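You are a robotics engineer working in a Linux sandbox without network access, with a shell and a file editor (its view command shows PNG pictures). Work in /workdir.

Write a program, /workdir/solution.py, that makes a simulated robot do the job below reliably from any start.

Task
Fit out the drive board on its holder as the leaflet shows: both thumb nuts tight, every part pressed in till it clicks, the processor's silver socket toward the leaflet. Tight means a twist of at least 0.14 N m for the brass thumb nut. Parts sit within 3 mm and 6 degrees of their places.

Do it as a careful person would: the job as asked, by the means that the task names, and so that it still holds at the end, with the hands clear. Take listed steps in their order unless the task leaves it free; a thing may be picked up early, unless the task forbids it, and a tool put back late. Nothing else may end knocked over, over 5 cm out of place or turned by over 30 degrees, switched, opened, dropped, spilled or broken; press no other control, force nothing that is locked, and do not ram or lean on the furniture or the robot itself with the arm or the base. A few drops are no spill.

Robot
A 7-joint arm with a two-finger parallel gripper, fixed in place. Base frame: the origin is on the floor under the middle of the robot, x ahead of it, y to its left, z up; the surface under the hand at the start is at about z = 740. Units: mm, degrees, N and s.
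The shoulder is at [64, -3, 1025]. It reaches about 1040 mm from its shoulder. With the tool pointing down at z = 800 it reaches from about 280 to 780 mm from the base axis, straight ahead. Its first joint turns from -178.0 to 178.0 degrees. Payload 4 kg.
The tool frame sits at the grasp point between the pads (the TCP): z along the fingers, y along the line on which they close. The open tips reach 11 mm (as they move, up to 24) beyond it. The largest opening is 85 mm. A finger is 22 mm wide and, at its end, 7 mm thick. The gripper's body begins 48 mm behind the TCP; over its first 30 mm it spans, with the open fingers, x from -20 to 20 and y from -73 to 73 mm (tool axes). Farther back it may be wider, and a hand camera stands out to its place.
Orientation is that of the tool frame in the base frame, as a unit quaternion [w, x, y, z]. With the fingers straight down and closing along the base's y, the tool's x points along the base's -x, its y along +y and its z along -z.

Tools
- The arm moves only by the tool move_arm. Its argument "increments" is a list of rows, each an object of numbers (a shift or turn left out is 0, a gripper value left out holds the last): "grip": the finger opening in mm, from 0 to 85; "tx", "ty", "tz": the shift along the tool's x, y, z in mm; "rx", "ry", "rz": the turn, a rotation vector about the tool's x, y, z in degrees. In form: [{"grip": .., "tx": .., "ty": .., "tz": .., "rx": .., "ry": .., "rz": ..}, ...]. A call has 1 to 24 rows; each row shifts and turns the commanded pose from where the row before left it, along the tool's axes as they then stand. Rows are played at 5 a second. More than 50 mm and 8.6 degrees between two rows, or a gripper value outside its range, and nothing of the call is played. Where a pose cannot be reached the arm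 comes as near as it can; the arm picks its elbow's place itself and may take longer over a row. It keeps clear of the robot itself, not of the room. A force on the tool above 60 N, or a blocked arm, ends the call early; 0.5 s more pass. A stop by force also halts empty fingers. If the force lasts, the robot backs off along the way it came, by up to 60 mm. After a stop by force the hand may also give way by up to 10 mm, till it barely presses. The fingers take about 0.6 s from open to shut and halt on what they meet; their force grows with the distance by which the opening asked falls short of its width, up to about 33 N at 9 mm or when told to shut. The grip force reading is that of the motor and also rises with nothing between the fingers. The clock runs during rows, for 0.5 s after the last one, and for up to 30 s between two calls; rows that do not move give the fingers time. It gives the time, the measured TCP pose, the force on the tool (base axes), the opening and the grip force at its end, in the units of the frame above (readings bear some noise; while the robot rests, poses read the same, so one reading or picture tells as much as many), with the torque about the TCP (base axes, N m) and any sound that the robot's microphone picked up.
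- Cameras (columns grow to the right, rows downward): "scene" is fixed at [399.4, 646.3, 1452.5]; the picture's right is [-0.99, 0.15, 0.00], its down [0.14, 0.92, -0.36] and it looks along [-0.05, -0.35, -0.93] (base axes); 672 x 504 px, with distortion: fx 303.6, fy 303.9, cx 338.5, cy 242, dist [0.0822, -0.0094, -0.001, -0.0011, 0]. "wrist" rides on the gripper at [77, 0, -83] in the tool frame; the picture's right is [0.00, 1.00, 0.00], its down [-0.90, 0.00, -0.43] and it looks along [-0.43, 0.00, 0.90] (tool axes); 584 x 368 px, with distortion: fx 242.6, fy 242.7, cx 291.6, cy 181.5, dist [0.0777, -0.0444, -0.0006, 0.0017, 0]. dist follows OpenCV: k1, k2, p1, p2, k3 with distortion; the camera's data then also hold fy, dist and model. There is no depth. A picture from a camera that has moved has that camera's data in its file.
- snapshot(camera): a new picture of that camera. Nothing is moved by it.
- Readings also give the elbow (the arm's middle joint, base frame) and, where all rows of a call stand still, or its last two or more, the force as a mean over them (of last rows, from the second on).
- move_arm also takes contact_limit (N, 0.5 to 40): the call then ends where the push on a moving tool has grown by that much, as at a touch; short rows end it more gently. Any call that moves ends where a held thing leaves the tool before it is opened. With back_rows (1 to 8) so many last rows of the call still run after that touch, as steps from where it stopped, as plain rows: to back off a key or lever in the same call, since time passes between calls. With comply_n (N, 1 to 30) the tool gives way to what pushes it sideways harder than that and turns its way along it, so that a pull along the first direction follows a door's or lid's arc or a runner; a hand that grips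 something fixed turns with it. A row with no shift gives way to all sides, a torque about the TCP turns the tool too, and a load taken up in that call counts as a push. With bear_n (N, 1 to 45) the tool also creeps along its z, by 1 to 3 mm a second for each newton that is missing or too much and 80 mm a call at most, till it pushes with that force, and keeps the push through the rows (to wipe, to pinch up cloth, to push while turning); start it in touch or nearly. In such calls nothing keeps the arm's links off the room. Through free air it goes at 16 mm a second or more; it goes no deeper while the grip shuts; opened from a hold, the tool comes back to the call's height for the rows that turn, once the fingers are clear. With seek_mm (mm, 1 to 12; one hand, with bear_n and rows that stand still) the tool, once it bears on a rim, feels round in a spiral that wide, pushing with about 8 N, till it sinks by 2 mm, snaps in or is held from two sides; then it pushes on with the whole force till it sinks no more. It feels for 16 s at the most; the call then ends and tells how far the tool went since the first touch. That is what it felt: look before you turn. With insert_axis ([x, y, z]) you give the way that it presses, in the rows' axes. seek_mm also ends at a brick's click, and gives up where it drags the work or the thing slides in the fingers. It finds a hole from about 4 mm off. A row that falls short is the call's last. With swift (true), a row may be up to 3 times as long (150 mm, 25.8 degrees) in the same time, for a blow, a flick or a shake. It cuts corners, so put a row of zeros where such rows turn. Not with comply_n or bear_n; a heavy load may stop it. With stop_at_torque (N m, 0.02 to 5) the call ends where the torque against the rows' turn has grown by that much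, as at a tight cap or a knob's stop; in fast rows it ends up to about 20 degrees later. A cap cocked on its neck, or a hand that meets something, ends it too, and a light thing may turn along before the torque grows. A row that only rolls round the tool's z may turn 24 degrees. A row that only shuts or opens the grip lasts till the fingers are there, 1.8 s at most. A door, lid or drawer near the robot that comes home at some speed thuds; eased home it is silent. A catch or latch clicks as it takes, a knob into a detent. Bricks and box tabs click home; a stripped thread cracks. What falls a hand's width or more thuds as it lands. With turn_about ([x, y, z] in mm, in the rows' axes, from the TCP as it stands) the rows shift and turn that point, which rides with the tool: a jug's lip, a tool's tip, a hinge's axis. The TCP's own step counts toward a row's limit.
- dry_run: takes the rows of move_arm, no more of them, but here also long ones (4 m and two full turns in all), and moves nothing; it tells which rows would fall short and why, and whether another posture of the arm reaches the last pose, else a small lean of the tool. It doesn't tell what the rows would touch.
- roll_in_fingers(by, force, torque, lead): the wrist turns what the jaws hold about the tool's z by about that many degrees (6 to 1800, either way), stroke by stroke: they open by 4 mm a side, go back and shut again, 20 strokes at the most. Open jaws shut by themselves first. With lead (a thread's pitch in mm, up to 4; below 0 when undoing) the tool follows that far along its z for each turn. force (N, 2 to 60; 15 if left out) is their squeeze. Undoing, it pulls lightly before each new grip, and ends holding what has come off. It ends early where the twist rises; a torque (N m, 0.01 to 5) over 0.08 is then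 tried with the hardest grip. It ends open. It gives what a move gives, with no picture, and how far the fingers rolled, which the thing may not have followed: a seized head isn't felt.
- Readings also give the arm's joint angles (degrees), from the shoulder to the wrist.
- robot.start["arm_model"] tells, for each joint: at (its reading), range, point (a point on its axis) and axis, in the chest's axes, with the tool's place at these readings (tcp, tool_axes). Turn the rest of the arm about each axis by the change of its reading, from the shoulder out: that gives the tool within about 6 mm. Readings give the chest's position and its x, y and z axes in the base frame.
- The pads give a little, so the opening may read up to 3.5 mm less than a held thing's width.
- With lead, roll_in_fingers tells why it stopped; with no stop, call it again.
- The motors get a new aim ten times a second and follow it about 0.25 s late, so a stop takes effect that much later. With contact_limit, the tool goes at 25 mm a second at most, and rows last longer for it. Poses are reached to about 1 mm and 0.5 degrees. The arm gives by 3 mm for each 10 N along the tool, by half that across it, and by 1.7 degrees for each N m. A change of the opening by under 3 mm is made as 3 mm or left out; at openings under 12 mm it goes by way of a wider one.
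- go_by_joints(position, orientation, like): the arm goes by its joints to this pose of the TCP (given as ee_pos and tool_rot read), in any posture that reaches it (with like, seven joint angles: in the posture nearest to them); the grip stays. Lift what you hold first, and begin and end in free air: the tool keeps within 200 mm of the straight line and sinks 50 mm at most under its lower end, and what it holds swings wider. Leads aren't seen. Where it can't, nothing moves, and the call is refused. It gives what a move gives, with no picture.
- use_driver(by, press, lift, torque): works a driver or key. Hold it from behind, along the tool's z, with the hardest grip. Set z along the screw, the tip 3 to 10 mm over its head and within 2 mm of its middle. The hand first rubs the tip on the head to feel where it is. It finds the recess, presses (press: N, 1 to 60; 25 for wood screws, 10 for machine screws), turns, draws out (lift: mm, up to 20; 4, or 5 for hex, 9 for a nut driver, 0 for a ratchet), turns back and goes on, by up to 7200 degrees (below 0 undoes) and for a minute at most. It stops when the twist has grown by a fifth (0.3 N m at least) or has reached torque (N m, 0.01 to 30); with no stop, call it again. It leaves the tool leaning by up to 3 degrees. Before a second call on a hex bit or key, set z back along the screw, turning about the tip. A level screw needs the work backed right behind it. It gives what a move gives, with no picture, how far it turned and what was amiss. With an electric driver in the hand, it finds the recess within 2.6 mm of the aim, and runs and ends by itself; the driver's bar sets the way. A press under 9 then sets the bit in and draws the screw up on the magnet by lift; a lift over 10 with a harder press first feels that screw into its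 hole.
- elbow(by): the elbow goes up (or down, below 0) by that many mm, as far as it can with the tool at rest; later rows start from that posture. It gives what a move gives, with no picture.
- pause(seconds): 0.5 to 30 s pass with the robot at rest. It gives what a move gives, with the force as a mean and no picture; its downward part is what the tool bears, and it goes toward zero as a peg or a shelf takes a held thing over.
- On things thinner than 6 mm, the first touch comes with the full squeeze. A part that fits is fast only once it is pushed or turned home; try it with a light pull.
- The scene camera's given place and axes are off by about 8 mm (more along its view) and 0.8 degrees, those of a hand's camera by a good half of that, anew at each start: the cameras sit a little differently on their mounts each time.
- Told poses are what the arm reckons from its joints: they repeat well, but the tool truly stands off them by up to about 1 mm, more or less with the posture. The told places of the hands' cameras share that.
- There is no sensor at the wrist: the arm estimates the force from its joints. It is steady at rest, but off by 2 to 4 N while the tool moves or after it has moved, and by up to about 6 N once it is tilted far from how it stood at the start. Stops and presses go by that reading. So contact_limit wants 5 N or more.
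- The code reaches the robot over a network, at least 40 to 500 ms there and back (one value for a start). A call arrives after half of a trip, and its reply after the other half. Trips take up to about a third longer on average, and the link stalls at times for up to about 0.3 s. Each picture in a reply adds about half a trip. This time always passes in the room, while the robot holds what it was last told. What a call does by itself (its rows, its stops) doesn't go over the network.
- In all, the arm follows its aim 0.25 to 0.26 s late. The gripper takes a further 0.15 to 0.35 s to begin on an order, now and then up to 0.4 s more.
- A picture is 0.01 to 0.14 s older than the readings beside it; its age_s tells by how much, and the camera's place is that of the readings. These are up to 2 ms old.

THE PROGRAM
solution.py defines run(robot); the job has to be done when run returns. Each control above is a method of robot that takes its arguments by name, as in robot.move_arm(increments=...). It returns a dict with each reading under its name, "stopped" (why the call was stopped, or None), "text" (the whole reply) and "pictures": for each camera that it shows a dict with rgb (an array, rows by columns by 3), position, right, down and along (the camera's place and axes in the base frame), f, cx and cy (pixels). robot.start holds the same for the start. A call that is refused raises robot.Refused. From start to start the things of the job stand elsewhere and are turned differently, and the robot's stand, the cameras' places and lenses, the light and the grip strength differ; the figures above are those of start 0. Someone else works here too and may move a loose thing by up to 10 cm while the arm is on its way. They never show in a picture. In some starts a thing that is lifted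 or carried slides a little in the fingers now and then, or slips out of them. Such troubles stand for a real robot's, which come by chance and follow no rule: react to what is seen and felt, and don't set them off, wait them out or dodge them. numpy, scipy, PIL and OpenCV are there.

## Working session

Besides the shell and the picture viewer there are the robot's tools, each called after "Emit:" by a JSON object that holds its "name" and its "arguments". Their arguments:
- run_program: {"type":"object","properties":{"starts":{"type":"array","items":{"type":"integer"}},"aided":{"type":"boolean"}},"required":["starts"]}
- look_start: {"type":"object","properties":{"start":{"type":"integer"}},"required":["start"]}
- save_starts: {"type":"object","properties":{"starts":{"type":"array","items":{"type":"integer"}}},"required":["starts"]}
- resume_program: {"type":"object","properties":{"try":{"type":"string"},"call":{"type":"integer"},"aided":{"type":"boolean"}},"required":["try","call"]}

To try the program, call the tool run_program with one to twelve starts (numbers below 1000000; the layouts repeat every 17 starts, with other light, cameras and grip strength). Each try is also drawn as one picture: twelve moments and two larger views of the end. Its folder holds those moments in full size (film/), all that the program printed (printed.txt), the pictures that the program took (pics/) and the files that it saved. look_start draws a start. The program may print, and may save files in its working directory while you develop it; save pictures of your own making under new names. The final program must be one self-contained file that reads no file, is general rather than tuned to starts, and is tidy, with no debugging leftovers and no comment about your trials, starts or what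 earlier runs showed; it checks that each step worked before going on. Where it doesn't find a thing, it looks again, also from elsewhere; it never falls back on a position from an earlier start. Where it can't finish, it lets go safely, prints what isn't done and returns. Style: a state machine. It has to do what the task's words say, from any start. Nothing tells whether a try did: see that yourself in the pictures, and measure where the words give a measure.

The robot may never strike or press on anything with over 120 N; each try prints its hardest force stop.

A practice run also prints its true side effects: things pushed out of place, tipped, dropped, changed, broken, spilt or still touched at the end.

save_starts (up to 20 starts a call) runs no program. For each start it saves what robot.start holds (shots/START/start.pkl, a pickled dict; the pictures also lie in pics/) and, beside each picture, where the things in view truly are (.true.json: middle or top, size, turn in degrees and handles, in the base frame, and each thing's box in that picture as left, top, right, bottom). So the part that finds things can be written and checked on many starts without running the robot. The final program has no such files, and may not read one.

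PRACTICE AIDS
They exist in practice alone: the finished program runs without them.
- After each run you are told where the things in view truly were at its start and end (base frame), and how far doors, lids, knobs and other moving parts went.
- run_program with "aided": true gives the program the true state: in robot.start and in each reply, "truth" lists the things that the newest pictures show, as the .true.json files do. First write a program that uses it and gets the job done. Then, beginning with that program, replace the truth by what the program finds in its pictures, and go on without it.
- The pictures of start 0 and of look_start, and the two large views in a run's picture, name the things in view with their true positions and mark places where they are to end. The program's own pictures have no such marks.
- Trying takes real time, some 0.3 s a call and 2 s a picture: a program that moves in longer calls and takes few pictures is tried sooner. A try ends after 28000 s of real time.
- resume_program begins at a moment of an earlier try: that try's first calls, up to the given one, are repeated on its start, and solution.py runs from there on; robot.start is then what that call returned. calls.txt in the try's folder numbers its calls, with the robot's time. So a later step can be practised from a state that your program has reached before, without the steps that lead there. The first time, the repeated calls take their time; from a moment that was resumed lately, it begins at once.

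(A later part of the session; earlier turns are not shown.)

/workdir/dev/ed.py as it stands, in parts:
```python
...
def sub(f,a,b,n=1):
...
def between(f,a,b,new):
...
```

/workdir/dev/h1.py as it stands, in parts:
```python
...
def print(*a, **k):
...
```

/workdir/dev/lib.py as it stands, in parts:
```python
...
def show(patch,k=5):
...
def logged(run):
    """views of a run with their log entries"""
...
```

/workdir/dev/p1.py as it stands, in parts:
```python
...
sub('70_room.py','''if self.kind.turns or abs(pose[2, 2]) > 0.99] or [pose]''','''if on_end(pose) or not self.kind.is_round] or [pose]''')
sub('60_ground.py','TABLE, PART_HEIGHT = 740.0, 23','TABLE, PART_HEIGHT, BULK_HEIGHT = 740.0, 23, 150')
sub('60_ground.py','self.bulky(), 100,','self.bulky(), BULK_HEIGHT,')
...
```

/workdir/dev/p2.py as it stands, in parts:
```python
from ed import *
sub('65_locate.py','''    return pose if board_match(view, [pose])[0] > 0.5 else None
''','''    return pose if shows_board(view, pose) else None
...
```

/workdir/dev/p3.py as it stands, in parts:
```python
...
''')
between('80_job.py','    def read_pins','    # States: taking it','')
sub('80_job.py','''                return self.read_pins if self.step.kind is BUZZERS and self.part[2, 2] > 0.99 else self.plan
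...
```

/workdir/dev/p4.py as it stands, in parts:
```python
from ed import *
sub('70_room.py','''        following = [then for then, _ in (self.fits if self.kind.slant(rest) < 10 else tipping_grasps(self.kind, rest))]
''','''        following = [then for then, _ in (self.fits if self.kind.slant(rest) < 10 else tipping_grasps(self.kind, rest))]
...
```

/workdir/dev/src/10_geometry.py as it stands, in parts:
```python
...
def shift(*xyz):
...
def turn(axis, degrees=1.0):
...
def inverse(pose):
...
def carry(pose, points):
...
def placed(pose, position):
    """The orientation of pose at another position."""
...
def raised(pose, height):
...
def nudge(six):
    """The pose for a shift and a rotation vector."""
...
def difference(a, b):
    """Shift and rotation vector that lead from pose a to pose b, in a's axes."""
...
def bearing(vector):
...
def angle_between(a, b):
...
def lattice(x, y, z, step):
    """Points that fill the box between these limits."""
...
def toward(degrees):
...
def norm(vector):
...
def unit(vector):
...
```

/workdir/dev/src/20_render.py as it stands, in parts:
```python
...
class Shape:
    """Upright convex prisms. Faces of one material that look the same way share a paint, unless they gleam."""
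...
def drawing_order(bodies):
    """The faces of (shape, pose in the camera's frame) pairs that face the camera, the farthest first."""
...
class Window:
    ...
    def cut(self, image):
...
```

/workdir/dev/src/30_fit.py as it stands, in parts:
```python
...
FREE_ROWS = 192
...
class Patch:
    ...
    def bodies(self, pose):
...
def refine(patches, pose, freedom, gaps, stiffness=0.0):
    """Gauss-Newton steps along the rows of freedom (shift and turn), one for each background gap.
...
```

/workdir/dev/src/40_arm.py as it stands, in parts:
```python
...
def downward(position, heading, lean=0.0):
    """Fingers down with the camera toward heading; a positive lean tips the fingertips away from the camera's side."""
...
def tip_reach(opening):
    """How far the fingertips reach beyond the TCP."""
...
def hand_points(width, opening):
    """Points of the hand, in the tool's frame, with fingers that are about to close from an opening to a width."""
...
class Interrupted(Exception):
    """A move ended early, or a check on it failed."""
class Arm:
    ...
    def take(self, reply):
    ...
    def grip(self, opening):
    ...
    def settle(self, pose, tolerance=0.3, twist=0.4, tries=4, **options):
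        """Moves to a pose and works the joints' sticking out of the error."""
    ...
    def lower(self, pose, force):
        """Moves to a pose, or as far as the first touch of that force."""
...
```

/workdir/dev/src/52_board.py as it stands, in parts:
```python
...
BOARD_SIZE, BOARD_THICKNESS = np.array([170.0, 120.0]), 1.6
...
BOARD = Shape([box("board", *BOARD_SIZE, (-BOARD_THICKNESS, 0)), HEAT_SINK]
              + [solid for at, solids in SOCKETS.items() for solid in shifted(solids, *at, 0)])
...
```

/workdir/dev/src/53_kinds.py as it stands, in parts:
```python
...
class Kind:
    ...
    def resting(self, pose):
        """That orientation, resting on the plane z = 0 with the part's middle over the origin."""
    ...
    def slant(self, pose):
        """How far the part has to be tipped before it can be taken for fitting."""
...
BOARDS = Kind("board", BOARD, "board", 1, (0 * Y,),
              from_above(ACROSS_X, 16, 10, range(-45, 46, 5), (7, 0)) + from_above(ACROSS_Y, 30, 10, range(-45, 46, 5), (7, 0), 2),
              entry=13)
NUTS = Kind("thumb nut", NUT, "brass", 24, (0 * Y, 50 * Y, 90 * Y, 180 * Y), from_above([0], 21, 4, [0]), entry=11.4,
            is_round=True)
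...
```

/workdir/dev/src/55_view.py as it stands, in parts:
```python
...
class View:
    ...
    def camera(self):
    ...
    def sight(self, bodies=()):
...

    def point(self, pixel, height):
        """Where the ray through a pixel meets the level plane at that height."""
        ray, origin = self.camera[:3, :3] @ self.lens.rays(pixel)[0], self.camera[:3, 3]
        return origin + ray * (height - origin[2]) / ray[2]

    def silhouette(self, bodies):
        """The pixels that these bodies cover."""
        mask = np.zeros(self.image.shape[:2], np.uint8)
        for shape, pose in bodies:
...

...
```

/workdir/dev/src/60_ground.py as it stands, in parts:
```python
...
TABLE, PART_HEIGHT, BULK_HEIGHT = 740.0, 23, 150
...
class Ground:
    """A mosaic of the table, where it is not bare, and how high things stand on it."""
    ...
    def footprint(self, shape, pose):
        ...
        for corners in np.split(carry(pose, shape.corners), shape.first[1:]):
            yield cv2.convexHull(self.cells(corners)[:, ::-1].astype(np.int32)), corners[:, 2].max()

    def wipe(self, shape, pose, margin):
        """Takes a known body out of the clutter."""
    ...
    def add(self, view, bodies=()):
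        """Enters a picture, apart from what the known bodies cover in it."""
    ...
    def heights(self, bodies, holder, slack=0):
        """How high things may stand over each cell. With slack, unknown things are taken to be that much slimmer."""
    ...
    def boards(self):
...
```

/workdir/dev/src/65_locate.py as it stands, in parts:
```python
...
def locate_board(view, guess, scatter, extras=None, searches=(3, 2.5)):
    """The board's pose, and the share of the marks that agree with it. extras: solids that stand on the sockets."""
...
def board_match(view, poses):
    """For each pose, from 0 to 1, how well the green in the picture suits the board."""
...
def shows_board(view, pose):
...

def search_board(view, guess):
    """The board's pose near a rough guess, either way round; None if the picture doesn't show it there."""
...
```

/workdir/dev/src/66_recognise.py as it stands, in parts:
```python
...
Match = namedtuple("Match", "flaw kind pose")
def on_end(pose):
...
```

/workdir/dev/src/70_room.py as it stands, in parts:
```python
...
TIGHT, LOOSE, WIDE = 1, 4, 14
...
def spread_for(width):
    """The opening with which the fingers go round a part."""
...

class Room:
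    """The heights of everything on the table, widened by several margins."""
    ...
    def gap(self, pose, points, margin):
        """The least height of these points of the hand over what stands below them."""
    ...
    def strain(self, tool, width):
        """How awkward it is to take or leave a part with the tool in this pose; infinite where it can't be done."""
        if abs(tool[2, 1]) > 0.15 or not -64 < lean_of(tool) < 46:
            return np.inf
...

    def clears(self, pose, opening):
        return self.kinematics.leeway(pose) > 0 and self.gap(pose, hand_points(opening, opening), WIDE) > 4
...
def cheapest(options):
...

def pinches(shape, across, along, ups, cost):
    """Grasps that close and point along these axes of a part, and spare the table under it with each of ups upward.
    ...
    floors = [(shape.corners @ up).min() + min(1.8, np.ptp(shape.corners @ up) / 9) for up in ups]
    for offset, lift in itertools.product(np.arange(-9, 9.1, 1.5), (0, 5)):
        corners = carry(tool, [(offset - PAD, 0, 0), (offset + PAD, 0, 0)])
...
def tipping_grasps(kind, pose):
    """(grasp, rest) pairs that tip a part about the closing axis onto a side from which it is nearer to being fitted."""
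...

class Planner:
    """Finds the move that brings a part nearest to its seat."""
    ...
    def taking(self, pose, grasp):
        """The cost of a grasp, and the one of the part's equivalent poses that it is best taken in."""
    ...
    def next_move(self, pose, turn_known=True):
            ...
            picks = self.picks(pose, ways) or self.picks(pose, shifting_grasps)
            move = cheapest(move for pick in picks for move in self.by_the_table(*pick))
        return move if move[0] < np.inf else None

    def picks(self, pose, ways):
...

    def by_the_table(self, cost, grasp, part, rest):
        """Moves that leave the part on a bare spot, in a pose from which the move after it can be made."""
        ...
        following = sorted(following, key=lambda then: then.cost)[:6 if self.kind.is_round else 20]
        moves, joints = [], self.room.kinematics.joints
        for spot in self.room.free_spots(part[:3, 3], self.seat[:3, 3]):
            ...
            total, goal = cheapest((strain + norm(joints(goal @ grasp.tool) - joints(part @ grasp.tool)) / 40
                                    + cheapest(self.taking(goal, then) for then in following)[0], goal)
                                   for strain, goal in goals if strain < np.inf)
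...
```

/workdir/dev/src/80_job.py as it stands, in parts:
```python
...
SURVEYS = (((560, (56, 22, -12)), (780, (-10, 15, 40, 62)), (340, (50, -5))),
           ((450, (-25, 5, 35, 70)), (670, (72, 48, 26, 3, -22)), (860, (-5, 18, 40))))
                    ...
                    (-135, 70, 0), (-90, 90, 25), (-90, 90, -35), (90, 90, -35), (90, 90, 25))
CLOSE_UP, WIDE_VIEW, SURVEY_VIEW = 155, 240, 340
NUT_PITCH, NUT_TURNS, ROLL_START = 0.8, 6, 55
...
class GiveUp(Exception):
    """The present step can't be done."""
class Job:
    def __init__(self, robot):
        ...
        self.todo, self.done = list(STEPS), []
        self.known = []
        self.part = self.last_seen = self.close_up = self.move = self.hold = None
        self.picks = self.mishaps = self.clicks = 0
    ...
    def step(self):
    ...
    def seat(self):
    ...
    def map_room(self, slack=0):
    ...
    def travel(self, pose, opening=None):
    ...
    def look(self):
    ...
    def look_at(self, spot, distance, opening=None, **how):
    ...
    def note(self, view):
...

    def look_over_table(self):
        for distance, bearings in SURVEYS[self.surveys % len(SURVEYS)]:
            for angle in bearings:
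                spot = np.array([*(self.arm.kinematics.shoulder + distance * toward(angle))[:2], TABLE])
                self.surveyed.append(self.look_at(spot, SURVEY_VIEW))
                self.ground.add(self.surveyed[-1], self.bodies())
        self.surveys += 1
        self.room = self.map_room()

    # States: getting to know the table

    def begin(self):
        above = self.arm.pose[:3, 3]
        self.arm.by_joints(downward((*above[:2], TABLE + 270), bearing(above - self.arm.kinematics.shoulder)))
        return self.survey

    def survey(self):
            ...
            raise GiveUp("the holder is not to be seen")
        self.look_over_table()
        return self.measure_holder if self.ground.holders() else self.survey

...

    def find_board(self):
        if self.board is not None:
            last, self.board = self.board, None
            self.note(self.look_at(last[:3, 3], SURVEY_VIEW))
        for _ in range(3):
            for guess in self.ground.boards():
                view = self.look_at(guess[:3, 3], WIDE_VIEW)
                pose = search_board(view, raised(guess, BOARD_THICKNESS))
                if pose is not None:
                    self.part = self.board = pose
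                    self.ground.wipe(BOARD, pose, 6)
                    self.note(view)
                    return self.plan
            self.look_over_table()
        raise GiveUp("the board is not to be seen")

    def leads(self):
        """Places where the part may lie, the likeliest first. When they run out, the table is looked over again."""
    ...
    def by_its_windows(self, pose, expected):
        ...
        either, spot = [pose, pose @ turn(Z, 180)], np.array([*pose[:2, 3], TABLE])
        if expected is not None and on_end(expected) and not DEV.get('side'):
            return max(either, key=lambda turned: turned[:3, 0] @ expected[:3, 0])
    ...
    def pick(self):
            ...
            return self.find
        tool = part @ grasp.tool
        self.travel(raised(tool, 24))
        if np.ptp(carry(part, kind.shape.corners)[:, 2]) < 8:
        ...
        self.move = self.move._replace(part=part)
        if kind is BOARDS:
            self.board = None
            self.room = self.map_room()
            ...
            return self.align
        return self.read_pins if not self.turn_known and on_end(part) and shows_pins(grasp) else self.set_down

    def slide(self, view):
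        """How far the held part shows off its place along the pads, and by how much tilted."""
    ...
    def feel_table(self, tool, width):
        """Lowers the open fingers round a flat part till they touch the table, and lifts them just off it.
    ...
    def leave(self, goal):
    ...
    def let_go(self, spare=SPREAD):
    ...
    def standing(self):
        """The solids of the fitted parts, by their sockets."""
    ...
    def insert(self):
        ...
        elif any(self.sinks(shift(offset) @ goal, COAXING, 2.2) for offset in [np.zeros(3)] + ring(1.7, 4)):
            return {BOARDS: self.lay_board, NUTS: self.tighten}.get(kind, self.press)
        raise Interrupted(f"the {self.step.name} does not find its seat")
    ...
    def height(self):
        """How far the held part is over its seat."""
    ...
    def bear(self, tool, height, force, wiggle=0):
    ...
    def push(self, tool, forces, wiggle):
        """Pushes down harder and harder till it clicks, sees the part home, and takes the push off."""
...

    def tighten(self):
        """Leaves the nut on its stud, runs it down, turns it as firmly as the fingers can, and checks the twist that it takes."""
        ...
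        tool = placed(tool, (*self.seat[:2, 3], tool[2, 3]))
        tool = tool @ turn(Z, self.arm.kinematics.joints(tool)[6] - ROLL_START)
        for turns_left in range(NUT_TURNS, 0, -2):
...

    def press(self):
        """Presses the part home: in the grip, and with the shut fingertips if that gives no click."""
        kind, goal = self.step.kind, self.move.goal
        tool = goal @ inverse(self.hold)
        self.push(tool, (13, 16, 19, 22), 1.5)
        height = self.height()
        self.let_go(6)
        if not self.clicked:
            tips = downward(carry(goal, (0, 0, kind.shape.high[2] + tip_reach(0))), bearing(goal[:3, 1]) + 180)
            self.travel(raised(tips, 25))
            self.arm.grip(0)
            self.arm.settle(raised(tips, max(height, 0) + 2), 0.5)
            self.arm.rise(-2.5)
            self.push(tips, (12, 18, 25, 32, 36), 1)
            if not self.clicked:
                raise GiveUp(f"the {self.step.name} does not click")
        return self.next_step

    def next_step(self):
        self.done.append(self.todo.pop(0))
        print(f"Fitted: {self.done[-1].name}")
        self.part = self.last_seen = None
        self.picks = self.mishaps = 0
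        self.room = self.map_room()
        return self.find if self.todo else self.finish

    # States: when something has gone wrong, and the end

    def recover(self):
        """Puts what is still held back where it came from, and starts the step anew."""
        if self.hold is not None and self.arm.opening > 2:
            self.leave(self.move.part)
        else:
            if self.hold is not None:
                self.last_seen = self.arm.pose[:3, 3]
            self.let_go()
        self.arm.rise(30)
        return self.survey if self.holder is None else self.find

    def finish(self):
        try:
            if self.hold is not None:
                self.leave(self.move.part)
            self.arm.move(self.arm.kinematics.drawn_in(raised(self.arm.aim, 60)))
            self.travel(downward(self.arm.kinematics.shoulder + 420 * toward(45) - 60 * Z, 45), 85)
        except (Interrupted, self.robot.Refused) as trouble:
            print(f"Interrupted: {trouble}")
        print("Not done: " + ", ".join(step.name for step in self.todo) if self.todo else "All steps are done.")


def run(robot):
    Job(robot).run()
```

```bash
cd /workdir/dev; cat src/20_render.py src/30_fit.py
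```

```text
# ---------------------------------------------------------------------------
# Pictures, and shapes drawn into them
# ---------------------------------------------------------------------------

class Lens:
    """Pinhole camera with OpenCV distortion."""

    def __init__(self, picture):
        self.focal = np.array([picture["f"], picture.get("fy", picture["f"])], float)
        self.centre = np.array([picture["cx"], picture["cy"]], float) - 0.5
        self.dist = np.array(picture.get("dist", np.zeros(5)), float)
        self.height, self.width = picture["rgb"].shape[:2]

    def project(self, points):
        """Pixels of points in the camera's frame; points out of sight land outside the picture."""
        flat = points[..., :2] / np.maximum(points[..., 2:], 1.0)
        x, y = flat[..., 0], flat[..., 1]
        k1, k2, p1, p2, k3 = self.dist
        r2 = np.minimum(x * x + y * y, 2.2)
        radial = 1 + r2 * (k1 + r2 * (k2 + r2 * k3))
        cross = 2 * np.clip(x * y, -2, 2)
        u = x * radial + p1 * cross + p2 * (r2 + 2 * np.minimum(x * x, 2.2))
        v = y * radial + p2 * cross + p1 * (r2 + 2 * np.minimum(y * y, 2.2))
        return np.stack([u, v], -1) * self.focal + self.centre

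    def rays(self, pixels):
        matrix = np.array([[self.focal[0], 0, self.centre[0]], [0, self.focal[1], self.centre[1]], [0, 0, 1]])
        flat = cv2.undistortPoints(np.asarray(pixels, float).reshape(-1, 1, 2), matrix, self.dist).reshape(-1, 2)
        return np.c_[flat, np.ones(len(flat))]


def box(material, x, y, z):
    """A solid between the given limits; one number stands for a width about zero."""
    (x0, x1), (y0, y1) = [(-a / 2, a / 2) if np.isscalar(a) else sorted(a) for a in (x, y)]
    return material, np.array([[x0, y0], [x1, y0], [x1, y1], [x0, y1]], float), z


def disc(material, diameter, z, at=(0, 0), sides=16, phase=0.0):
    angles = np.radians(phase) + np.arange(sides) * 2 * np.pi / sides
    return material, np.c_[np.cos(angles), np.sin(angles)] * diameter / 2 + at, z


def shifted(solids, x, y, z):
    return [(material, outline + (x, y), (low + z, high + z)) for material, outline, (low, high) in solids]


class Shape:
    """Upright convex prisms. Faces of one material that look the same way share a paint, unless they gleam."""

    def __init__(self, solids):
        self.solids, self.faces, self.paints, self.first, self.materials = solids, [], [], [], []
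        corners, planes, owners, normals, known = [], [], [], [], {}
        for index, (material, outline, (low, high)) in enumerate(solids):
            base, n = len(corners), len(outline)
            self.first.append(base)
            corners += [(x, y, z) for z in (low, high) for x, y in outline]
            faces = [(range(n), -Z, -low, "under"), (range(n, 2 * n), Z, high, "top")]
            for i in range(n):
                j = (i + 1) % n
                normal = unit([outline[j][1] - outline[i][1], outline[i][0] - outline[j][0], 0])
                sector = int(np.floor(bearing(normal) / 45 + 0.51)) % 8
                faces.append(((i, j, j + n, i + n), normal, normal[:2] @ outline[i], sector))
            for ring, normal, offset, side in faces if high - low > 0.1 else faces[:2]:
                key = (index if material == "gleam" else material, side)
                if key not in known:
                    known[key] = len(self.materials)
                    self.materials.append(material)
                    normals.append(normal)
                self.faces.append(base + np.array(ring))
                self.paints.append(known[key])
                owners.append(index)
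                planes.append([*normal, offset])
        self.corners, self.planes, self.owner, self.normals = map(np.array, (corners, planes, owners, normals))
        self.low, self.high = self.corners.min(0), self.corners.max(0)
        self.middle = (self.low + self.high) / 2


def drawing_order(bodies):
    """The faces of (shape, pose in the camera's frame) pairs that face the camera, the farthest first."""
    corners, planes, owners, firsts, faces, paints = [], [], [], [], [], []
    n_corners = n_solids = n_paints = 0
    for shape, pose in bodies:
        normals = shape.planes[:, :3] @ pose[:3, :3].T
        corners.append(carry(pose, shape.corners))
        planes.append(np.c_[normals, shape.planes[:, 3] + normals @ pose[:3, 3]])
        owners.append(shape.owner + n_solids)
        firsts += [n_corners + first for first in shape.first]
        faces += [n_corners + ring for ring in shape.faces]
        paints += [1 + n_paints + paint for paint in shape.paints]
        n_corners += len(shape.corners)
        n_solids += len(shape.first)
        n_paints += len(shape.materials)
    corners, planes, owners = np.vstack(corners), np.vstack(planes), np.hstack(owners)
    facing = planes[:, 3] < 0
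    gaps = np.minimum.reduceat(planes[:, :3] @ corners.T, firsts, axis=1) - planes[:, 3:]
    starts = np.searchsorted(owners, np.arange(n_solids))
    ahead = np.maximum.reduceat(np.where(facing[:, None], gaps, -1e6), starts, axis=0)
    behind = np.maximum.reduceat(np.where(facing[:, None], -1e6, gaps), starts, axis=0)
    before = np.maximum(ahead, behind.T)
    hides = (before > before.T) & (before.T < -1e-3)
    waiting, order = np.ones(n_solids, bool), []
    while waiting.any():
        debts = np.where(waiting, hides[waiting].sum(0), n_solids)
        ready = np.flatnonzero(debts == 0) if debts.min() == 0 else [debts.argmin()]
        order += list(ready)
        waiting[ready] = False
    shown = np.flatnonzero(facing)
    shown = shown[np.argsort(np.argsort(order)[owners[shown]], kind="stable")]
    return [(faces[i], paints[i]) for i in shown], n_paints + 1


class Window:
    """A rectangle of a picture that shapes are drawn into."""

    def __init__(self, lens, pixels, margin, blur, fine=4):
        size = [lens.width, lens.height]
        self.low = np.clip(np.floor(pixels.min(0) - margin), 0, size).astype(int)
        self.high = np.clip(np.ceil(pixels.max(0) + margin), 0, size).astype(int)
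        self.width, self.height = self.high - self.low
        self.lens, self.blur, self.fine = lens, blur, fine
        rows, columns = np.arange(self.height * fine) // fine, np.arange(self.width * fine) // fine
        self.index = (rows[:, None] * self.width + columns).ravel()

    def cut(self, image):
        return image[self.low[1]:self.high[1], self.low[0]:self.high[0]]

    def labels(self, bodies, order):
        pixels = self.lens.project(np.vstack([carry(pose, shape.corners) for shape, pose in bodies]))
        pixels = np.round(np.clip((pixels - self.low + 0.5) * self.fine - 0.5, -2e4, 2e4) * 16).astype(np.int32)
        canvas = np.zeros((self.height * self.fine, self.width * self.fine), np.uint8)
        for ring, paint in order:
            cv2.fillConvexPoly(canvas, pixels[ring], paint, cv2.LINE_8, 4)
        return canvas

    def coverage(self, bodies, order, n_paints):
        """For each pixel, the share that each paint takes of it; paint 0 is the background."""
        counts = np.bincount(self.index * n_paints + self.labels(bodies, order).ravel(),
                             minlength=self.height * self.width * n_paints)
        shares = counts.astype(np.float32).reshape(self.height, self.width, n_paints) / self.fine ** 2
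        return cv2.GaussianBlur(shares, (0, 0), self.blur)

    def painted(self, bodies, order, colours, background):
        table = np.zeros((len(colours) + 1, 4), np.float32)
        table[0, 3], table[1:, :3] = 1, colours
        image = cv2.resize(table.take(self.labels(bodies, order), axis=0), (self.width, self.height),
                           interpolation=cv2.INTER_AREA)
        image = cv2.GaussianBlur(image, (0, 0), self.blur)
        return image[..., :3] + image[..., 3:] * background


def fill_in(image, known, reach):
    """The image with its unknown pixels continued smoothly from the known ones around them."""
    weight = known.astype(np.float32)
    stack = np.dstack([image * weight[..., None], weight])
    spread = cv2.GaussianBlur(stack, (0, 0), reach) + 0.01 * cv2.GaussianBlur(stack, (0, 0), 3 * reach)
    spread += 1e-5 * (stack.mean((0, 1)) + 1e-4)
    return spread[..., :-1] / spread[..., -1:]


def grown(mask, pixels):
    return cv2.distanceTransform((~mask).astype(np.uint8), cv2.DIST_L2, 3) <= pixels


# ---------------------------------------------------------------------------
# Fitting a shape's pose to pictures
# ---------------------------------------------------------------------------

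# Colour against the table's; least shade of a flank and of a face that looks up; greatest shade; how far the hue may stray.
MATERIALS = {
    "brass": ((0.80, 0.56, 0.14), 0.1, 0.5, 2.2, 0.15),
    "gleam": ((0.95, 0.73, 0.27), 0.2, 0.55, 1.9, 0.4),
    "gold": ((0.80, 0.72, 0.52), 0.4, 0.7, 1.7, 0.15),
    "pin": ((0.90, 0.76, 0.43), 0.2, 0.55, 1.8, 0.15),
    "solder": ((1.2, 1.1, 1.15), 0.2, 0.6, 1.7, 0.25),
    "steel": ((1.0, 1.0, 1.0), 0.15, 0.4, 1.9, 0.06),
    "black": ((0.25, 0.25, 0.24), 0.1, 0.1, 1.7, 0.04),
    "rubber": ((0.25, 0.25, 0.25), 0.1, 0.1, 3.5, 0.05),
    "grey": ((0.74, 0.74, 0.75), 0.25, 0.75, 1.4, 0.04),
    "stone": ((0.7, 0.7, 0.71), 0.25, 0.7, 1.3, 0.04),
    "white": ((1.0, 1.0, 0.97), 0.25, 0.65, 1.7, 0.05),
    "red": ((0.88, 0.25, 0.23), 0.2, 0.6, 1.4, 0.14),
    "purple": ((0.54, 0.30, 0.78), 0.2, 0.6, 1.4, 0.12),
    "blue": ((0.42, 0.50, 0.75), 0.3, 0.6, 1.4, 0.14),
    "orange": ((1.14, 0.63, 0.36), 0.3, 0.7, 1.4, 0.15),
    "yellow": ((1.2, 1.0, 0.38), 0.3, 0.7, 1.3, 0.17),
    "green": ((0.42, 0.80, 0.49), 0.25, 0.7, 1.4, 0.1),
    "board": ((0.12, 0.42, 0.2), 0.3, 0.3, 2.0, 0.2),
    "finger": ((0.3, 0.3, 0.31), 0.2, 0.2, 4.0, 0.05),
}
MATERIALS.update({colour + " groove": (MATERIALS[colour][0], 0.1, 0.15, 1.0, 0.1) for colour in ("red", "purple", "white")})
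MISFIT = 0.2
FREE_ROWS = 192

# A picture with the pose of some frame in the camera's frame, and the known bodies (in that frame) that it shows.
Sight = namedtuple("Sight", "image lens eye blur bodies")


class Patch:
    """The part of a sight round a shape, to be compared with drawings of that shape."""

    def __init__(self, sight, shape, pose, margin, fine=4, focus=None):
        self.sight, self.shape = sight, shape
        points = shape.corners if focus is None else focus
        self.window = Window(sight.lens, sight.lens.project(carry(sight.eye @ pose, points)), margin, sight.blur, fine)
        self.usable = min(self.window.width, self.window.height) > margin + 3
        self.image = self.window.cut(sight.image)
        self.others = [(other, sight.eye @ where) for other, where in sight.bodies]
        names = shape.materials + [name for other, _ in sight.bodies for name in other.materials]
        self.hue = np.array([MATERIALS[name][0] for name in names])
        self.dimmest, self.dimmest_up, self.brightest, self.stray = np.array([MATERIALS[name][1:] for name in names]).T
        self.upness = np.hstack([np.zeros(len(shape.materials))] + [other.normals @ where[2, :3] for other, where in sight.bodies])
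        self.background = None

    def bodies(self, pose):
        return [(self.shape, self.sight.eye @ pose)] + self.others

    def compare(self, pose, gap=None):
        """Draws the shape in the colours that suit the picture best and returns the misfit.

        With gap, the background is taken anew from the pixels that far from the shape."""
        self.order, n_paints = drawing_order(self.bodies(pose))
        shares = self.window.coverage(self.bodies(pose), self.order, n_paints)
        self.cover = shares[..., 1:1 + len(self.shape.materials)].sum(2)
        self.open = shares[..., 0] > 0.97
        if gap is not None:
            clear = ~grown(self.cover > 0.5, gap + self.sight.blur) & self.open
            self.background = fill_in(self.image, clear, 1.0 + 0.4 * gap)
        wanted = (self.image - shares[..., :1] * self.background).reshape(-1, 3)
        mix = shares[..., 1:].reshape(len(wanted), -1)
        colours = np.linalg.solve(mix.T @ mix + 0.5 * np.eye(n_paints - 1), mix.T @ wanted + 0.4 * self.hue)
        self.upness[:len(self.shape.materials)] = self.shape.normals @ pose[2, :3]
        shade = np.clip((colours * self.hue).sum(1) / (self.hue ** 2).sum(1),
                        np.interp(self.upness, (0.2, 1), (0, 1)) * (self.dimmest_up - self.dimmest) + self.dimmest, self.brightest)
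        stray = colours - shade[:, None] * self.hue
        allowed = np.minimum(1, self.stray / (np.linalg.norm(stray, axis=1) + 1e-6))
        self.colours = shade[:, None] * self.hue + allowed[:, None] * stray
        self.residual = wanted - mix @ self.colours
        self.errors = (self.residual ** 2).sum(1) / MISFIT ** 2
        return float(np.log1p(self.errors).sum())

    def equations(self, pose, neighbours):
        """Normal equations for a step from the last compared pose toward pairs of neighbouring poses."""
        def drawn(where):
            return self.window.painted(self.bodies(where), self.order, self.colours, self.background)
        slopes = np.stack([(drawn(ahead) - drawn(behind)).reshape(-1, 3) / 2 for ahead, behind in neighbours], -1)
        weighted = (slopes / (1 + self.errors[:, None, None])).reshape(-1, len(neighbours)) / MISFIT ** 2
        return weighted.T @ slopes.reshape(-1, len(neighbours)), weighted.T @ self.residual.ravel()


def moved_about(pose, centre, six):
    return shift(centre) @ nudge(six) @ shift(-centre) @ pose


def refine(patches, pose, freedom, gaps, stiffness=0.0):
    """Gauss-Newton steps along the rows of freedom (shift and turn), one for each background gap.

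    Returns the pose and how firmly the pictures hold it along those rows."""
    shape = patches[0].shape
    distance = np.mean([norm(carry(patch.sight.eye @ pose, shape.middle)) for patch in patches])
    pixel = distance / patches[0].sight.lens.focal[0]
    arm = np.radians(norm(shape.high - shape.low) / 3)
    freedom = np.asarray(freedom, float)
    probes = 0.4 * pixel / np.hypot(np.linalg.norm(freedom[:, :3], axis=1), arm * np.linalg.norm(freedom[:, 3:], axis=1))
    springs = np.broadcast_to(stiffness, len(freedom)) * probes ** 2
    gone = np.zeros(len(freedom))
    for index, gap in enumerate(gaps):
        centre = carry(pose, shape.middle)
        neighbours = [(moved_about(pose, centre, row), moved_about(pose, centre, -row))
                      for row in freedom * probes[:, None]]
        firmness, pull = np.diag(springs + 0.05), -springs * gone
        for patch in patches:
            patch.compare(pose, gap)
            matrix, vector = patch.equations(pose, neighbours)
            firmness, pull = firmness + matrix, pull + vector
        step = np.linalg.solve(firmness, pull) * (1.5 if index < len(gaps) - 2 else 1.0)
        step *= min(1, 5 / (np.abs(step).max() + 1e-9))
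        gone += step
        pose = moved_about(pose, centre, (step * probes) @ freedom)
    return pose, firmness / np.outer(probes, probes)


# Points of a body, the pixels they show at, and for each a direction (over its scatter) in which that pixel counts.
Marks = namedtuple("Marks", "points pixels weights")


def joined(many):
    return Marks(*[np.vstack([np.empty((0, width))] + [marks[i] for marks in many]) for i, width in enumerate((3, 2, 2))])


def mark_errors(marks, lens, pose):
    return ((lens.project(carry(pose, marks.points)) - marks.pixels) * marks.weights).sum(1)


def landmark(sight, shape, pose, anchor):
    """Where a small shape shows in the picture, as marks on its anchor."""
    patch = Patch(sight, shape, pose, 9)
    if not patch.usable:
        return joined([])
    found, firmness = refine([patch], pose, np.c_[sight.eye[:2, :3], np.zeros((2, 3))], (3, 2.5, 2, 1.5, 1.5))
    point = carry(sight.eye @ found, anchor)
    values, vectors = np.linalg.eigh(firmness * (point[2] / sight.lens.focal[0]) ** 2)
    return Marks(np.array([anchor] * 2), np.array([sight.lens.project(point)] * 2), (vectors / np.sqrt(0.01 + 1 / values)).T)


def edge_marks(feature, lens, pose, start, end, outward, search, count, scatter=0.4):
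    """Marks along a straight edge, where the feature image rises most on the way outward."""
    points = np.linspace(start, end, count)
    pixels, onward, beyond = [lens.project(carry(pose, points + step)) for step in (0, unit(np.subtract(end, start)), outward)]
    along = (onward - pixels) / (np.linalg.norm(onward - pixels, axis=1, keepdims=True) + 1e-9)
    across = along[:, ::-1] * [1, -1]
    across *= np.sign(((beyond - pixels) * across).sum(1, keepdims=True))
    offsets = np.arange(-search - 2, search + 2.01, 0.5)
    grid = (pixels[:, None, None] + offsets[None, :, None, None] * across[:, None, None]
            + np.arange(-1.5, 1.6)[None, None, :, None] * along[:, None, None]).astype(np.float32)
    samples = cv2.remap(feature, grid.reshape(count, -1, 2), None, cv2.INTER_CUBIC).reshape(count, -1, 4).mean(2)
    rises = np.array([np.convolve(row, [1, 2, 2, 0, -2, -2, -1], "valid") for row in samples]) / 5
    best = rises[:, 1:-1].argmax(1) + 1
    before, peak, after = [rises[np.arange(count), best + i] for i in (-1, 0, 1)]
    found = offsets[3 + best] + 0.25 * (before - after) / np.minimum(before - 2 * peak + after, -1e-6)
    inside = ((grid > 1) & (grid < [lens.width - 2, lens.height - 2])).all((1, 2, 3))
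    good = inside & (peak > 0.08) & (peak >= np.maximum(before, after))
    return Marks(points[good], (pixels + found[:, None] * across)[good], across[good] / scatter)


def outline_marks(feature, lens, pose, size, heights, search, both_rims=True):
    """Marks along the silhouette of a flat rectangular plate."""
    eye = inverse(pose)[:3, 3]
    found = []
    for outward, along in ((X, Y), (-X, Y), (Y, X), (-Y, X)):
        reach, length = abs(outward[:2] @ size) / 2, abs(along[:2] @ size) / 2 - 4
        flank_shows = outward @ eye > reach
        middle = outward * reach + Z * heights[0 if flank_shows and both_rims else 1]
        found.append(edge_marks(feature, lens, pose, middle - along * length, middle + along * length, outward,
                                search, int(length / 3), 1.2 if flank_shows else 0.5))
    return joined(found)


def clear_of_hand(pixels):
    """Whether these pixels of the wrist camera lie beyond the fingers and the gripper's body."""
    return (pixels[..., 1] < FREE_ROWS) & (pixels[..., 1] > 0)


def chosen(marks, keep):
    return Marks(*[column[keep] for column in marks])
```

```bash
cd /workdir/dev; cp -r src src_old5; cat ed.py; grep -n "\.point(" src/*.py; cat > src/67_strays.py <<'E'
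# ---------------------------------------------------------------------------
# Finding a part that has fallen on the board, from pictures taken before and after
# ---------------------------------------------------------------------------

class Overlay(Patch):
    """A patch whose background is an earlier picture. The known bodies show in that already, so they only hide the shape."""

    def __init__(self, sight, backdrop, shape, spot, fine):
        cube = lattice(*[(-1, 1)] * 3, 2) * (norm(shape.high - shape.low) / 2 + 3) * (1, 1, 0.5)
        super().__init__(sight, shape, shift(spot), 2, fine, cube)
        self.background = self.window.cut(backdrop)

    def ordered(self, pose):
        order, count = super().ordered(pose)
        return [(ring, paint if paint <= len(self.shape.materials) else 0) for ring, paint in order], count


def backdrop_for(view, earlier, height):
    """An earlier picture from nearly the same place, brought into line with a view for things at that height."""
    rows, columns = np.mgrid[:view.lens.height, :view.lens.width]
    pixels = earlier.pixels(view.points(np.dstack([columns, rows]), height)).reshape(*rows.shape, 2)
    image = cv2.remap(earlier.image, pixels.astype(np.float32), None, cv2.INTER_CUBIC, borderMode=cv2.BORDER_REPLICATE)
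    return image * np.median((view.image / np.maximum(image, 0.02))[:FREE_ROWS], axis=(0, 1))


def changed_spot(views, backdrops, board):
    """The point over the holder where the views differ most from their backdrops, and by how much (0 to 1)."""
    points = carry(board, lattice((-106, 106), (-78, 78), (-8, 36), 2))
    votes = []
    for view, backdrop in zip(views, backdrops):
        change = np.linalg.norm(cv2.GaussianBlur(view.image - backdrop, (0, 0), 1), axis=2)
        change = cv2.GaussianBlur(np.clip((change - 0.05) / 0.15, 0, 1), (0, 0), 5)
        columns, rows = np.clip(view.pixels(points).round(), 0, (view.lens.width - 1, FREE_ROWS)).astype(int).T
        votes.append(change[rows, columns])
    votes = np.mean(votes, axis=0)
    return points[votes.argmax()], votes.max()


def stray_match(views, earlier, kind, board, solids):
    """The best match for a part that lies on the board in the views but not in the earlier ones. solids: what stands there."""
    backdrops = [backdrop_for(view, before, board[2, 3] + 4) for view, before in zip(views, earlier)]
    spot, change = changed_spot(views, backdrops, board)
    if change < 0.15:
        return None
    near = carry(inverse(board), spot)[:2]
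    hiding = Shape([("black", outline, heights) for _, outline, heights in solids if heights[1] - heights[0] > 1
                    and (outline.min(0) < near + 28).all() and (outline.max(0) > near - 28).all()] or solids[:1])

    def overlays(softness, fine, bodies):
        def soft(image):
            return cv2.GaussianBlur(image, (0, 0), softness)
        patches = [Overlay(view.sight(bodies)._replace(image=soft(view.image), blur=np.hypot(view.optics.blur, softness)),
                           soft(backdrop), kind.shape, spot, fine) for view, backdrop in zip(views, backdrops)]
        return [patch for patch in patches if patch.usable]

    def fitted(patches, poses, steps):
        bare = sum(patch.compare(shift(spot + 2000 * X)) for patch in patches)
        poses = [refine(patches, pose, np.eye(6), (None,) * steps)[0] for pose in poses]
        return sorted((Match(sum(patch.compare(pose) for patch in patches) / bare, kind, pose) for pose in poses),
                      key=lambda match: match.flaw)

    starts = [shift(spot) @ turn(Z, yaw) @ placed(rest, np.zeros(3)) @ shift(-kind.shape.middle)
              for rest in kind.rests for yaw in range(0, 360, 30)]
    rough = fitted(overlays(1.2, 2, ()), starts, 7)
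    return fitted(overlays(0.3, 3, [(hiding, board)]), [match.pose for match in rough[:8]], 10)[0]


E
cat > e1.py <<'E'
from ed import *
sub('30_fit.py', '''    def compare(self, pose, gap=None):''', '''    def ordered(self, pose):
        return drawing_order(self.bodies(pose))

    def compare(self, pose, gap=None):''')
sub('30_fit.py', 'self.order, n_paints = drawing_order(self.bodies(pose))', 'self.order, n_paints = self.ordered(pose)')
between('55_view.py', '    def point(self', '    def silhouette', '''    def points(self, pixels, height):
        """Where the rays through these pixels meet the level plane at that height."""
        rays, origin = self.lens.rays(pixels) @ self.camera[:3, :3].T, self.camera[:3, 3]
        return origin + rays * (height - origin[2]) / np.minimum(rays[:, 2:], -0.05)

''')
# board
between('65_locate.py', 'def search_board', '\0', '') if 0 else None
s=open('src/65_locate.py').read(); i=s.index('def search_board')
open('src/65_locate.py','w').write(s[:i]+'''def boards_in(views):
    """Rough poses of what may be the board in these views."""
    ground = Ground()
    for view in views:
        ground.add(view)
    return ground.boards()


def search_board(view, guess):
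    """The board's pose near a rough guess, either way round, on the table or aslant on something; None if it doesn't show."""
    poses = [guess @ shift(x, y, z) @ turn(Z, yaw + flip)
             for x, y, yaw in lattice((-24, 24), (-24, 24), (-8, 8), 4) for flip in (0, 180) for z in (0, 12, 24)]
    pose, _ = locate_board(view, poses[board_match(view, poses).argmax()], (5, 5, 10, 8, 8, 3), searches=(12, 7, 4, 3, 2.5))
    if pose[2, 3] < guess[2, 3] + 4 and angle_between(pose[:3, 2], Z) < 2:
        flat = shift(*pose[:2, 3], guess[2, 3]) @ turn(Z, bearing(pose[:3, 0]))
        pose, _ = locate_board(view, flat, (4, 4, 2, 1, 1, 3), searches=(4, 3, 2.5))
    return pose if shows_board(view, pose) else None


''')
E
python3 e1.py; cat > t1.py <<'E'
from lib import *
L,V=logged('042_start65')
for i in (37,38,39,40):
    t0=time.time(); g=boards_in([V[i]]); print(i,[ (p[:3,3],bearing(p[:3,0])) for p in g])
    for p in g:
        q=search_board(V[i],raised(p,BOARD_THICKNESS))
        print(q is not None and (carry(q,BOARD.middle),bearing(q[:3,0]),angle_between(q[:3,2],Z),q[:3,2],board_match(V[i],[q])),time.time()-t0)
E
export OMP_NUM_THREADS=1; python3 t1.py
```

```text
import sys
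def sub(f,a,b,n=1):
    p='/workdir/dev/src/'+f; s=open(p).read()
    assert s.count(a)>=1,(f,a)
    assert n==0 or s.count(a)==n,(f,a,s.count(a))
    open(p,'w').write(s.replace(a,b))
def between(f,a,b,new):
    p='/workdir/dev/src/'+f; s=open(p).read(); i=s.index(a); j=s.index(b,i) if b else len(s)
    open(p,'w').write(s[:i]+new+s[j:])
37 []
38 [(array([577.8, 253.4, 740. ]), np.float64(116.5650329038131))]
(array([571.48, 260.21, 778.45]), np.float64(-61.921126212427204), np.float64(7.540046846038812), array([ 0.12, -0.04,  0.99]), array([0.73], dtype=float32)) 1.4156849384307861
39 [(array([568.53, 264.36, 740.  ]), np.float64(117.47444527104362))]
(array([571.94, 260.44, 777.15]), np.float64(-61.84158174826246), np.float64(6.9523205951533305), array([ 0.12, -0.03,  0.99]), array([0.91], dtype=float32)) 1.4160406589508057
40 []
```

```bash
cd /workdir/dev; cat > e1.py <<'E'
from ed import *
sub('60_ground.py', 'corners[:, 2].max()\n', 'corners[len(corners) // 2:, 2].mean()\n')
sub('70_room.py', 'abs(tool[2, 1]) > 0.15', 'abs(tool[2, 1]) > 0.45')
sub('70_room.py', '''class Room:''', '''def backed(tool, distance):
    """The tool drawn back upward in the plane of its pads."""
    return shift(distance * unit(Z - tool[2, 1] * tool[:3, 1])) @ tool


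class Room:''')
sub('70_room.py', '''    def clears(self''', '''    def admits(self, tool, width):
        """Whether the open fingers can come down to this pose, and close there."""
        way = [self.gap(backed(tool, back), hand_points(width, spread_for(width)), TIGHT) for back in (0, 6, 12, 24)]
        return min(*way, self.gap(tool, hand_points(width, width + 3), TIGHT)) >= 0

    def clears(self''')
sub('70_room.py', 'def pinches(shape, across, along, ups, cost):', 'def pinches(shape, across, along, ups, cost, lifts=(0, 5)):')
sub('70_room.py', 'np.arange(-9, 9.1, 1.5), (0, 5))', 'np.arange(-9, 9.1, 1.5), lifts)')
sub('70_room.py', '''class Planner:''', '''def stray_grasps(kind, pose):
    """Grasps of a part that lies at any slant among other things. The closing line may be more level than the part's axis."""
    up = pose[2, :3]
    axes = [(Z, 8), (-Z, 8)] + [(toward(angle), 14 * (angle % 90 > 0 and not kind.is_round)) for angle in range(0, 360, 15)]
    for axis, cost in axes:
        slope = 90 - angle_between(axis, up)
        for tilt in {0, 5 * round(np.clip(slope, -25, 25) / 5)} if abs(slope) < 45 else ():
            across = carry(turn(unit(np.cross(axis, up)), tilt - slope), axis)
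            for lean in (0, -15, 15, -30, 30, -45):
                along = carry(turn(across, -lean), unit(across * (across @ up) - up))
                yield from pinches(kind.shape, across, along, [up], cost + abs(slope - tilt) / 2 + abs(tilt) / 8 + abs(lean) / 6,
                                   (0, 3, 6, 9, 12))


class Planner:''')
sub('70_room.py', '''            move = cheapest(move for pick in picks for move in self.by_the_table(*pick))
        return move if move[0] < np.inf else None
''', '''            move = cheapest(move for pick in picks for move in self.by_the_table(*pick, self.following(pick[3])))
        return move if move[0] < np.inf else None

    def retrieval(self, pose):
        """The move that takes a stray part off the board and leaves it on the table."""
        grasps = (grasp for grasp in sorted(stray_grasps(self.kind, pose), key=lambda grasp: grasp.cost)
                  if self.room.strain(pose @ grasp.tool, grasp.width) < np.inf and self.room.admits(pose @ grasp.tool, grasp.width))
        picks = [(grasp.cost + self.room.strain(pose @ grasp.tool, grasp.width), grasp) for grasp in itertools.islice(grasps, 40)]
        moves = (move for cost, grasp in sorted(picks, key=lambda pick: pick[0])
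                 for move in self.by_the_table(cost, grasp, pose, raised(self.kind.resting(pose), 1), None))
        return next(moves, None)
''')
between('70_room.py', '    def by_the_table', '        moves, joints', '''    def following(self, rest):
        """The best grasps for the move after the one that leaves the part on that side."""
        grasps = [grasp for grasp, _ in (self.fits if self.kind.slant(rest) < 10 else tipping_grasps(self.kind, rest))]
        return sorted(grasps, key=lambda grasp: grasp.cost)[:6 if self.kind.is_round else 20]

    def by_the_table(self, cost, grasp, part, rest, following):
        """Moves that leave the part on a bare spot, in a pose that allows one of the following grasps if these are given."""
''')
sub('70_room.py', '''                                    + cheapest(self.taking(goal, then) for then in following)[0], goal)''',
 '''                                    + (0 if following is None else cheapest(self.taking(goal, then) for then in following)[0]), goal)''')

J='80_job.py'
sub(J, '''CLOSE_UP, WIDE''', '''# Place along the board, and lean of the hand, for the views of the board after each step.
OVER_THE_BOARD = ((-95, 0), (0, -35), (95, 0))
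CLOSE_UP, WIDE''')
sub(J, '''        self.known = []
''', '''        self.known, self.album = [], []
''')
between(J, '    def find_board', '    def leads', '''    def find_board(self):
        self.board = None
        views = self.surveyed if self.last_seen is None else [self.look_at(np.array([*self.last_seen[:2], TABLE]), SURVEY_VIEW + 40)]
        for _ in range(3):
            for guess in boards_in(views):
                view = self.look_at(guess[:3, 3], WIDE_VIEW + 20)
                pose = search_board(view, raised(guess, BOARD_THICKNESS))
                if pose is not None:
                    self.part = self.board = pose
                    self.last_seen = pose[:3, 3]
                    self.ground.wipe(BOARD, pose, 6)
                    self.note(view)
                    return self.plan
            views = self.look_over_table()
        raise GiveUp("the board is not to be seen")

''')
between(J, '    def look_over_table', '    # States: getting', '''    def look_over_table(self):
        views = []
        for distance, bearings in SURVEYS[self.surveys % len(SURVEYS)]:
            for angle in bearings:
                spot = np.array([*(self.arm.kinematics.shoulder + distance * toward(angle))[:2], TABLE])
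                views.append(self.look_at(spot, SURVEY_VIEW))
                self.ground.add(views[-1], self.bodies())
        self.surveys += 1
        self.room = self.map_room()
        return views

    def look_over_board(self):
        return [self.look_at(carry(self.board, (along, -8, 10)), WIDE_VIEW - 10, like=downward(np.zeros(3), bearing(self.board[:3, 1]), lean))
                for along, lean in OVER_THE_BOARD]

''')
sub(J, '''        self.look_over_table()
        return self.measure''', '''        self.surveyed += self.look_over_table()
        return self.measure''')
between(J, '        tool = part @ grasp.tool\n', '        if kind is BOARDS:\n            self.board = None', '''        self.take(part, np.ptp(carry(part, kind.shape.corners)[:, 2]) < 8)
''')
sub(J, '''    def slide(self, view):''', '''    def take(self, part, by_touch=False):
        """Closes the fingers on the part in that pose; with by_touch, at the height at which they feel the table."""
        grasp = self.move.grasp
        tool = part @ grasp.tool
        self.travel(backed(tool, 24))
        if by_touch:
            lift = self.feel_table(tool, grasp.width)
            tool, part = raised(tool, lift), raised(part, lift)
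        else:
            self.arm.settle(tool, 0.3 if self.move.to_seat else 0.6, contact_limit=12)
            if self.arm.pose[2, 3] > tool[2, 3] + 2:
                raise Interrupted("the fingers stand on something")
        with contextlib.suppress(Interrupted):
            self.arm.grip(grasp.width - 4)
        self.arm.grip(0)
        if not -(2 if self.move.to_seat else 0.6 * grasp.width) < self.arm.opening - grasp.width < 2.5:
            raise Interrupted(f"the fingers did not close on the {self.step.name}")
        self.hold = nudge(difference(self.arm.pose, tool) * (1, 0, 1, 0, 1, 0)) @ inverse(grasp.tool)
        self.move = self.move._replace(part=part)

    def slide(self, view):''')
sub(J, "not self.turn_known and on_end(part) and", "not self.turn_known and on_end(part) and")
sub(J, "            return {BOARDS: self.lay_board, NUTS: self.tighten}", "            return {BOARDS: self.lay_board, NUTS: self.leave_on_stud}")
between(J, '    def tighten', '        tool = tool @ turn(Z, self.arm', '''    def leave_on_stud(self):
        self.bear(self.move.goal @ inverse(self.hold), 5, 6)
        self.arm.move(self.arm.pose)
        self.let_go()
        return self.tighten

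    def tighten(self):
        """Runs the nut down, turns it as firmly as the fingers can, and checks the twist that it takes."""
        tool = self.move.goal @ self.move.grasp.tool
        self.last_seen = self.seat[:3, 3]
''')
between(J, '    def press(self)', '    # States: when', '''    def press(self):
        self.push(self.move.goal @ inverse(self.hold), (13, 16, 19, 22), 1.5)
        self.let_go(6)
        return self.next_step if self.clicked else self.press_with_tips

    def press_with_tips(self):
        goal, kind = self.move.goal, self.step.kind
        tips = downward(carry(goal, (0, 0, kind.shape.high[2] + tip_reach(0))), bearing(goal[:3, 1]) + 180)
        self.travel(raised(tips, 25))
        self.arm.grip(0)
        self.arm.settle(raised(tips, kind.entry + 2), 0.5)
        self.arm.lower(raised(tips, -1), 6)
        self.push(tips, (12, 18, 25, 32, 36), 1)
        if not self.clicked:
            raise GiveUp(f"the {self.step.name} does not click")
        return self.next_step

    def next_step(self):
        self.done.append(self.todo.pop(0))
        print(f"Fitted: {self.done[-1].name}")
        self.part = self.last_seen = self.move = None
        self.picks = self.mishaps = 0
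        self.album, self.room = [], self.map_room()
        if not self.todo:
            return self.finish
        self.album = self.look_over_board()
        return self.find

''')
between(J, '    def recover', '    def finish', '''    def recover(self):
        """Puts what is still held back on the table, or else lets go, and looks for the part anew."""
        if self.hold is not None:
            self.arm.grip(0)
            if self.arm.opening > 2:
                self.leave(self.move.part)
                return self.find
            self.last_seen = self.arm.pose[:3, 3]
        self.let_go()
        self.arm.move(backed(self.arm.aim, 30))
        return self.survey if self.holder is None else self.check_board if self.album else self.find

    def check_board(self):
        """Looks whether the part has fallen on the board, or stands in its seat."""
        kind, views = self.step.kind, []
        for earlier in self.album:
            self.travel(earlier.hand)
            views.append(self.look())
        match = stray_match(views, self.album, kind, self.board, BOARD.solids + sum(self.standing().values(), []))
        if match is None or match.flaw > 0.75:
            return self.find
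        self.part = match.pose
        off = difference(self.seat, self.part)
        if self.move and self.move.to_seat and norm(off[:2]) < 2 and off[2] < kind.entry - 2 and self.part[2, 2] > 0.98:
            self.travel(raised(self.move.goal @ self.move.grasp.tool, 30), spread_for(self.move.grasp.width))
            return self.tighten if kind is NUTS else self.next_step if self.clicked else self.press_with_tips
        return self.retrieve

    def retrieve(self):
        """Takes a stray part off the board and leaves it on the table."""
        self.move = Planner(self.room, self.step.kind, self.seat, self.holder).retrieval(self.part)
        if self.move is None:
            raise GiveUp(f"the {self.step.name} lies on the board where the fingers can't get at it")
        self.travel(raised(backed(self.part @ self.move.grasp.tool, 24), 25), spread_for(self.move.grasp.width))
        self.take(self.part)
        self.move = self.move._replace(part=self.move.goal)
        self.leave(self.move.goal)
        self.part = None
        return self.find

''')
sub(J, " and not DEV.get('side')", "")
E
python3 e1.py; grep -n "standing" src/*.py; grep -n "clicks" src/80_job.py
```

```text
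src/80_job.py:385:        board, share = locate_board(view, self.board, (1.5, 1.5, 0.5, 0.1, 0.1, 0.2), self.standing())
src/80_job.py:391:    def standing(self):
src/80_job.py:530:        match = stray_match(views, self.album, kind, self.board, BOARD.solids + sum(self.standing().values(), []))
39:        self.picks = self.mishaps = self.clicks = 0
399:        self.clicks = self.arm.clicks
425:        return self.arm.clicks > self.clicks
435:        """Pushes down harder and harder till it clicks, sees the part home, and takes the push off."""
```

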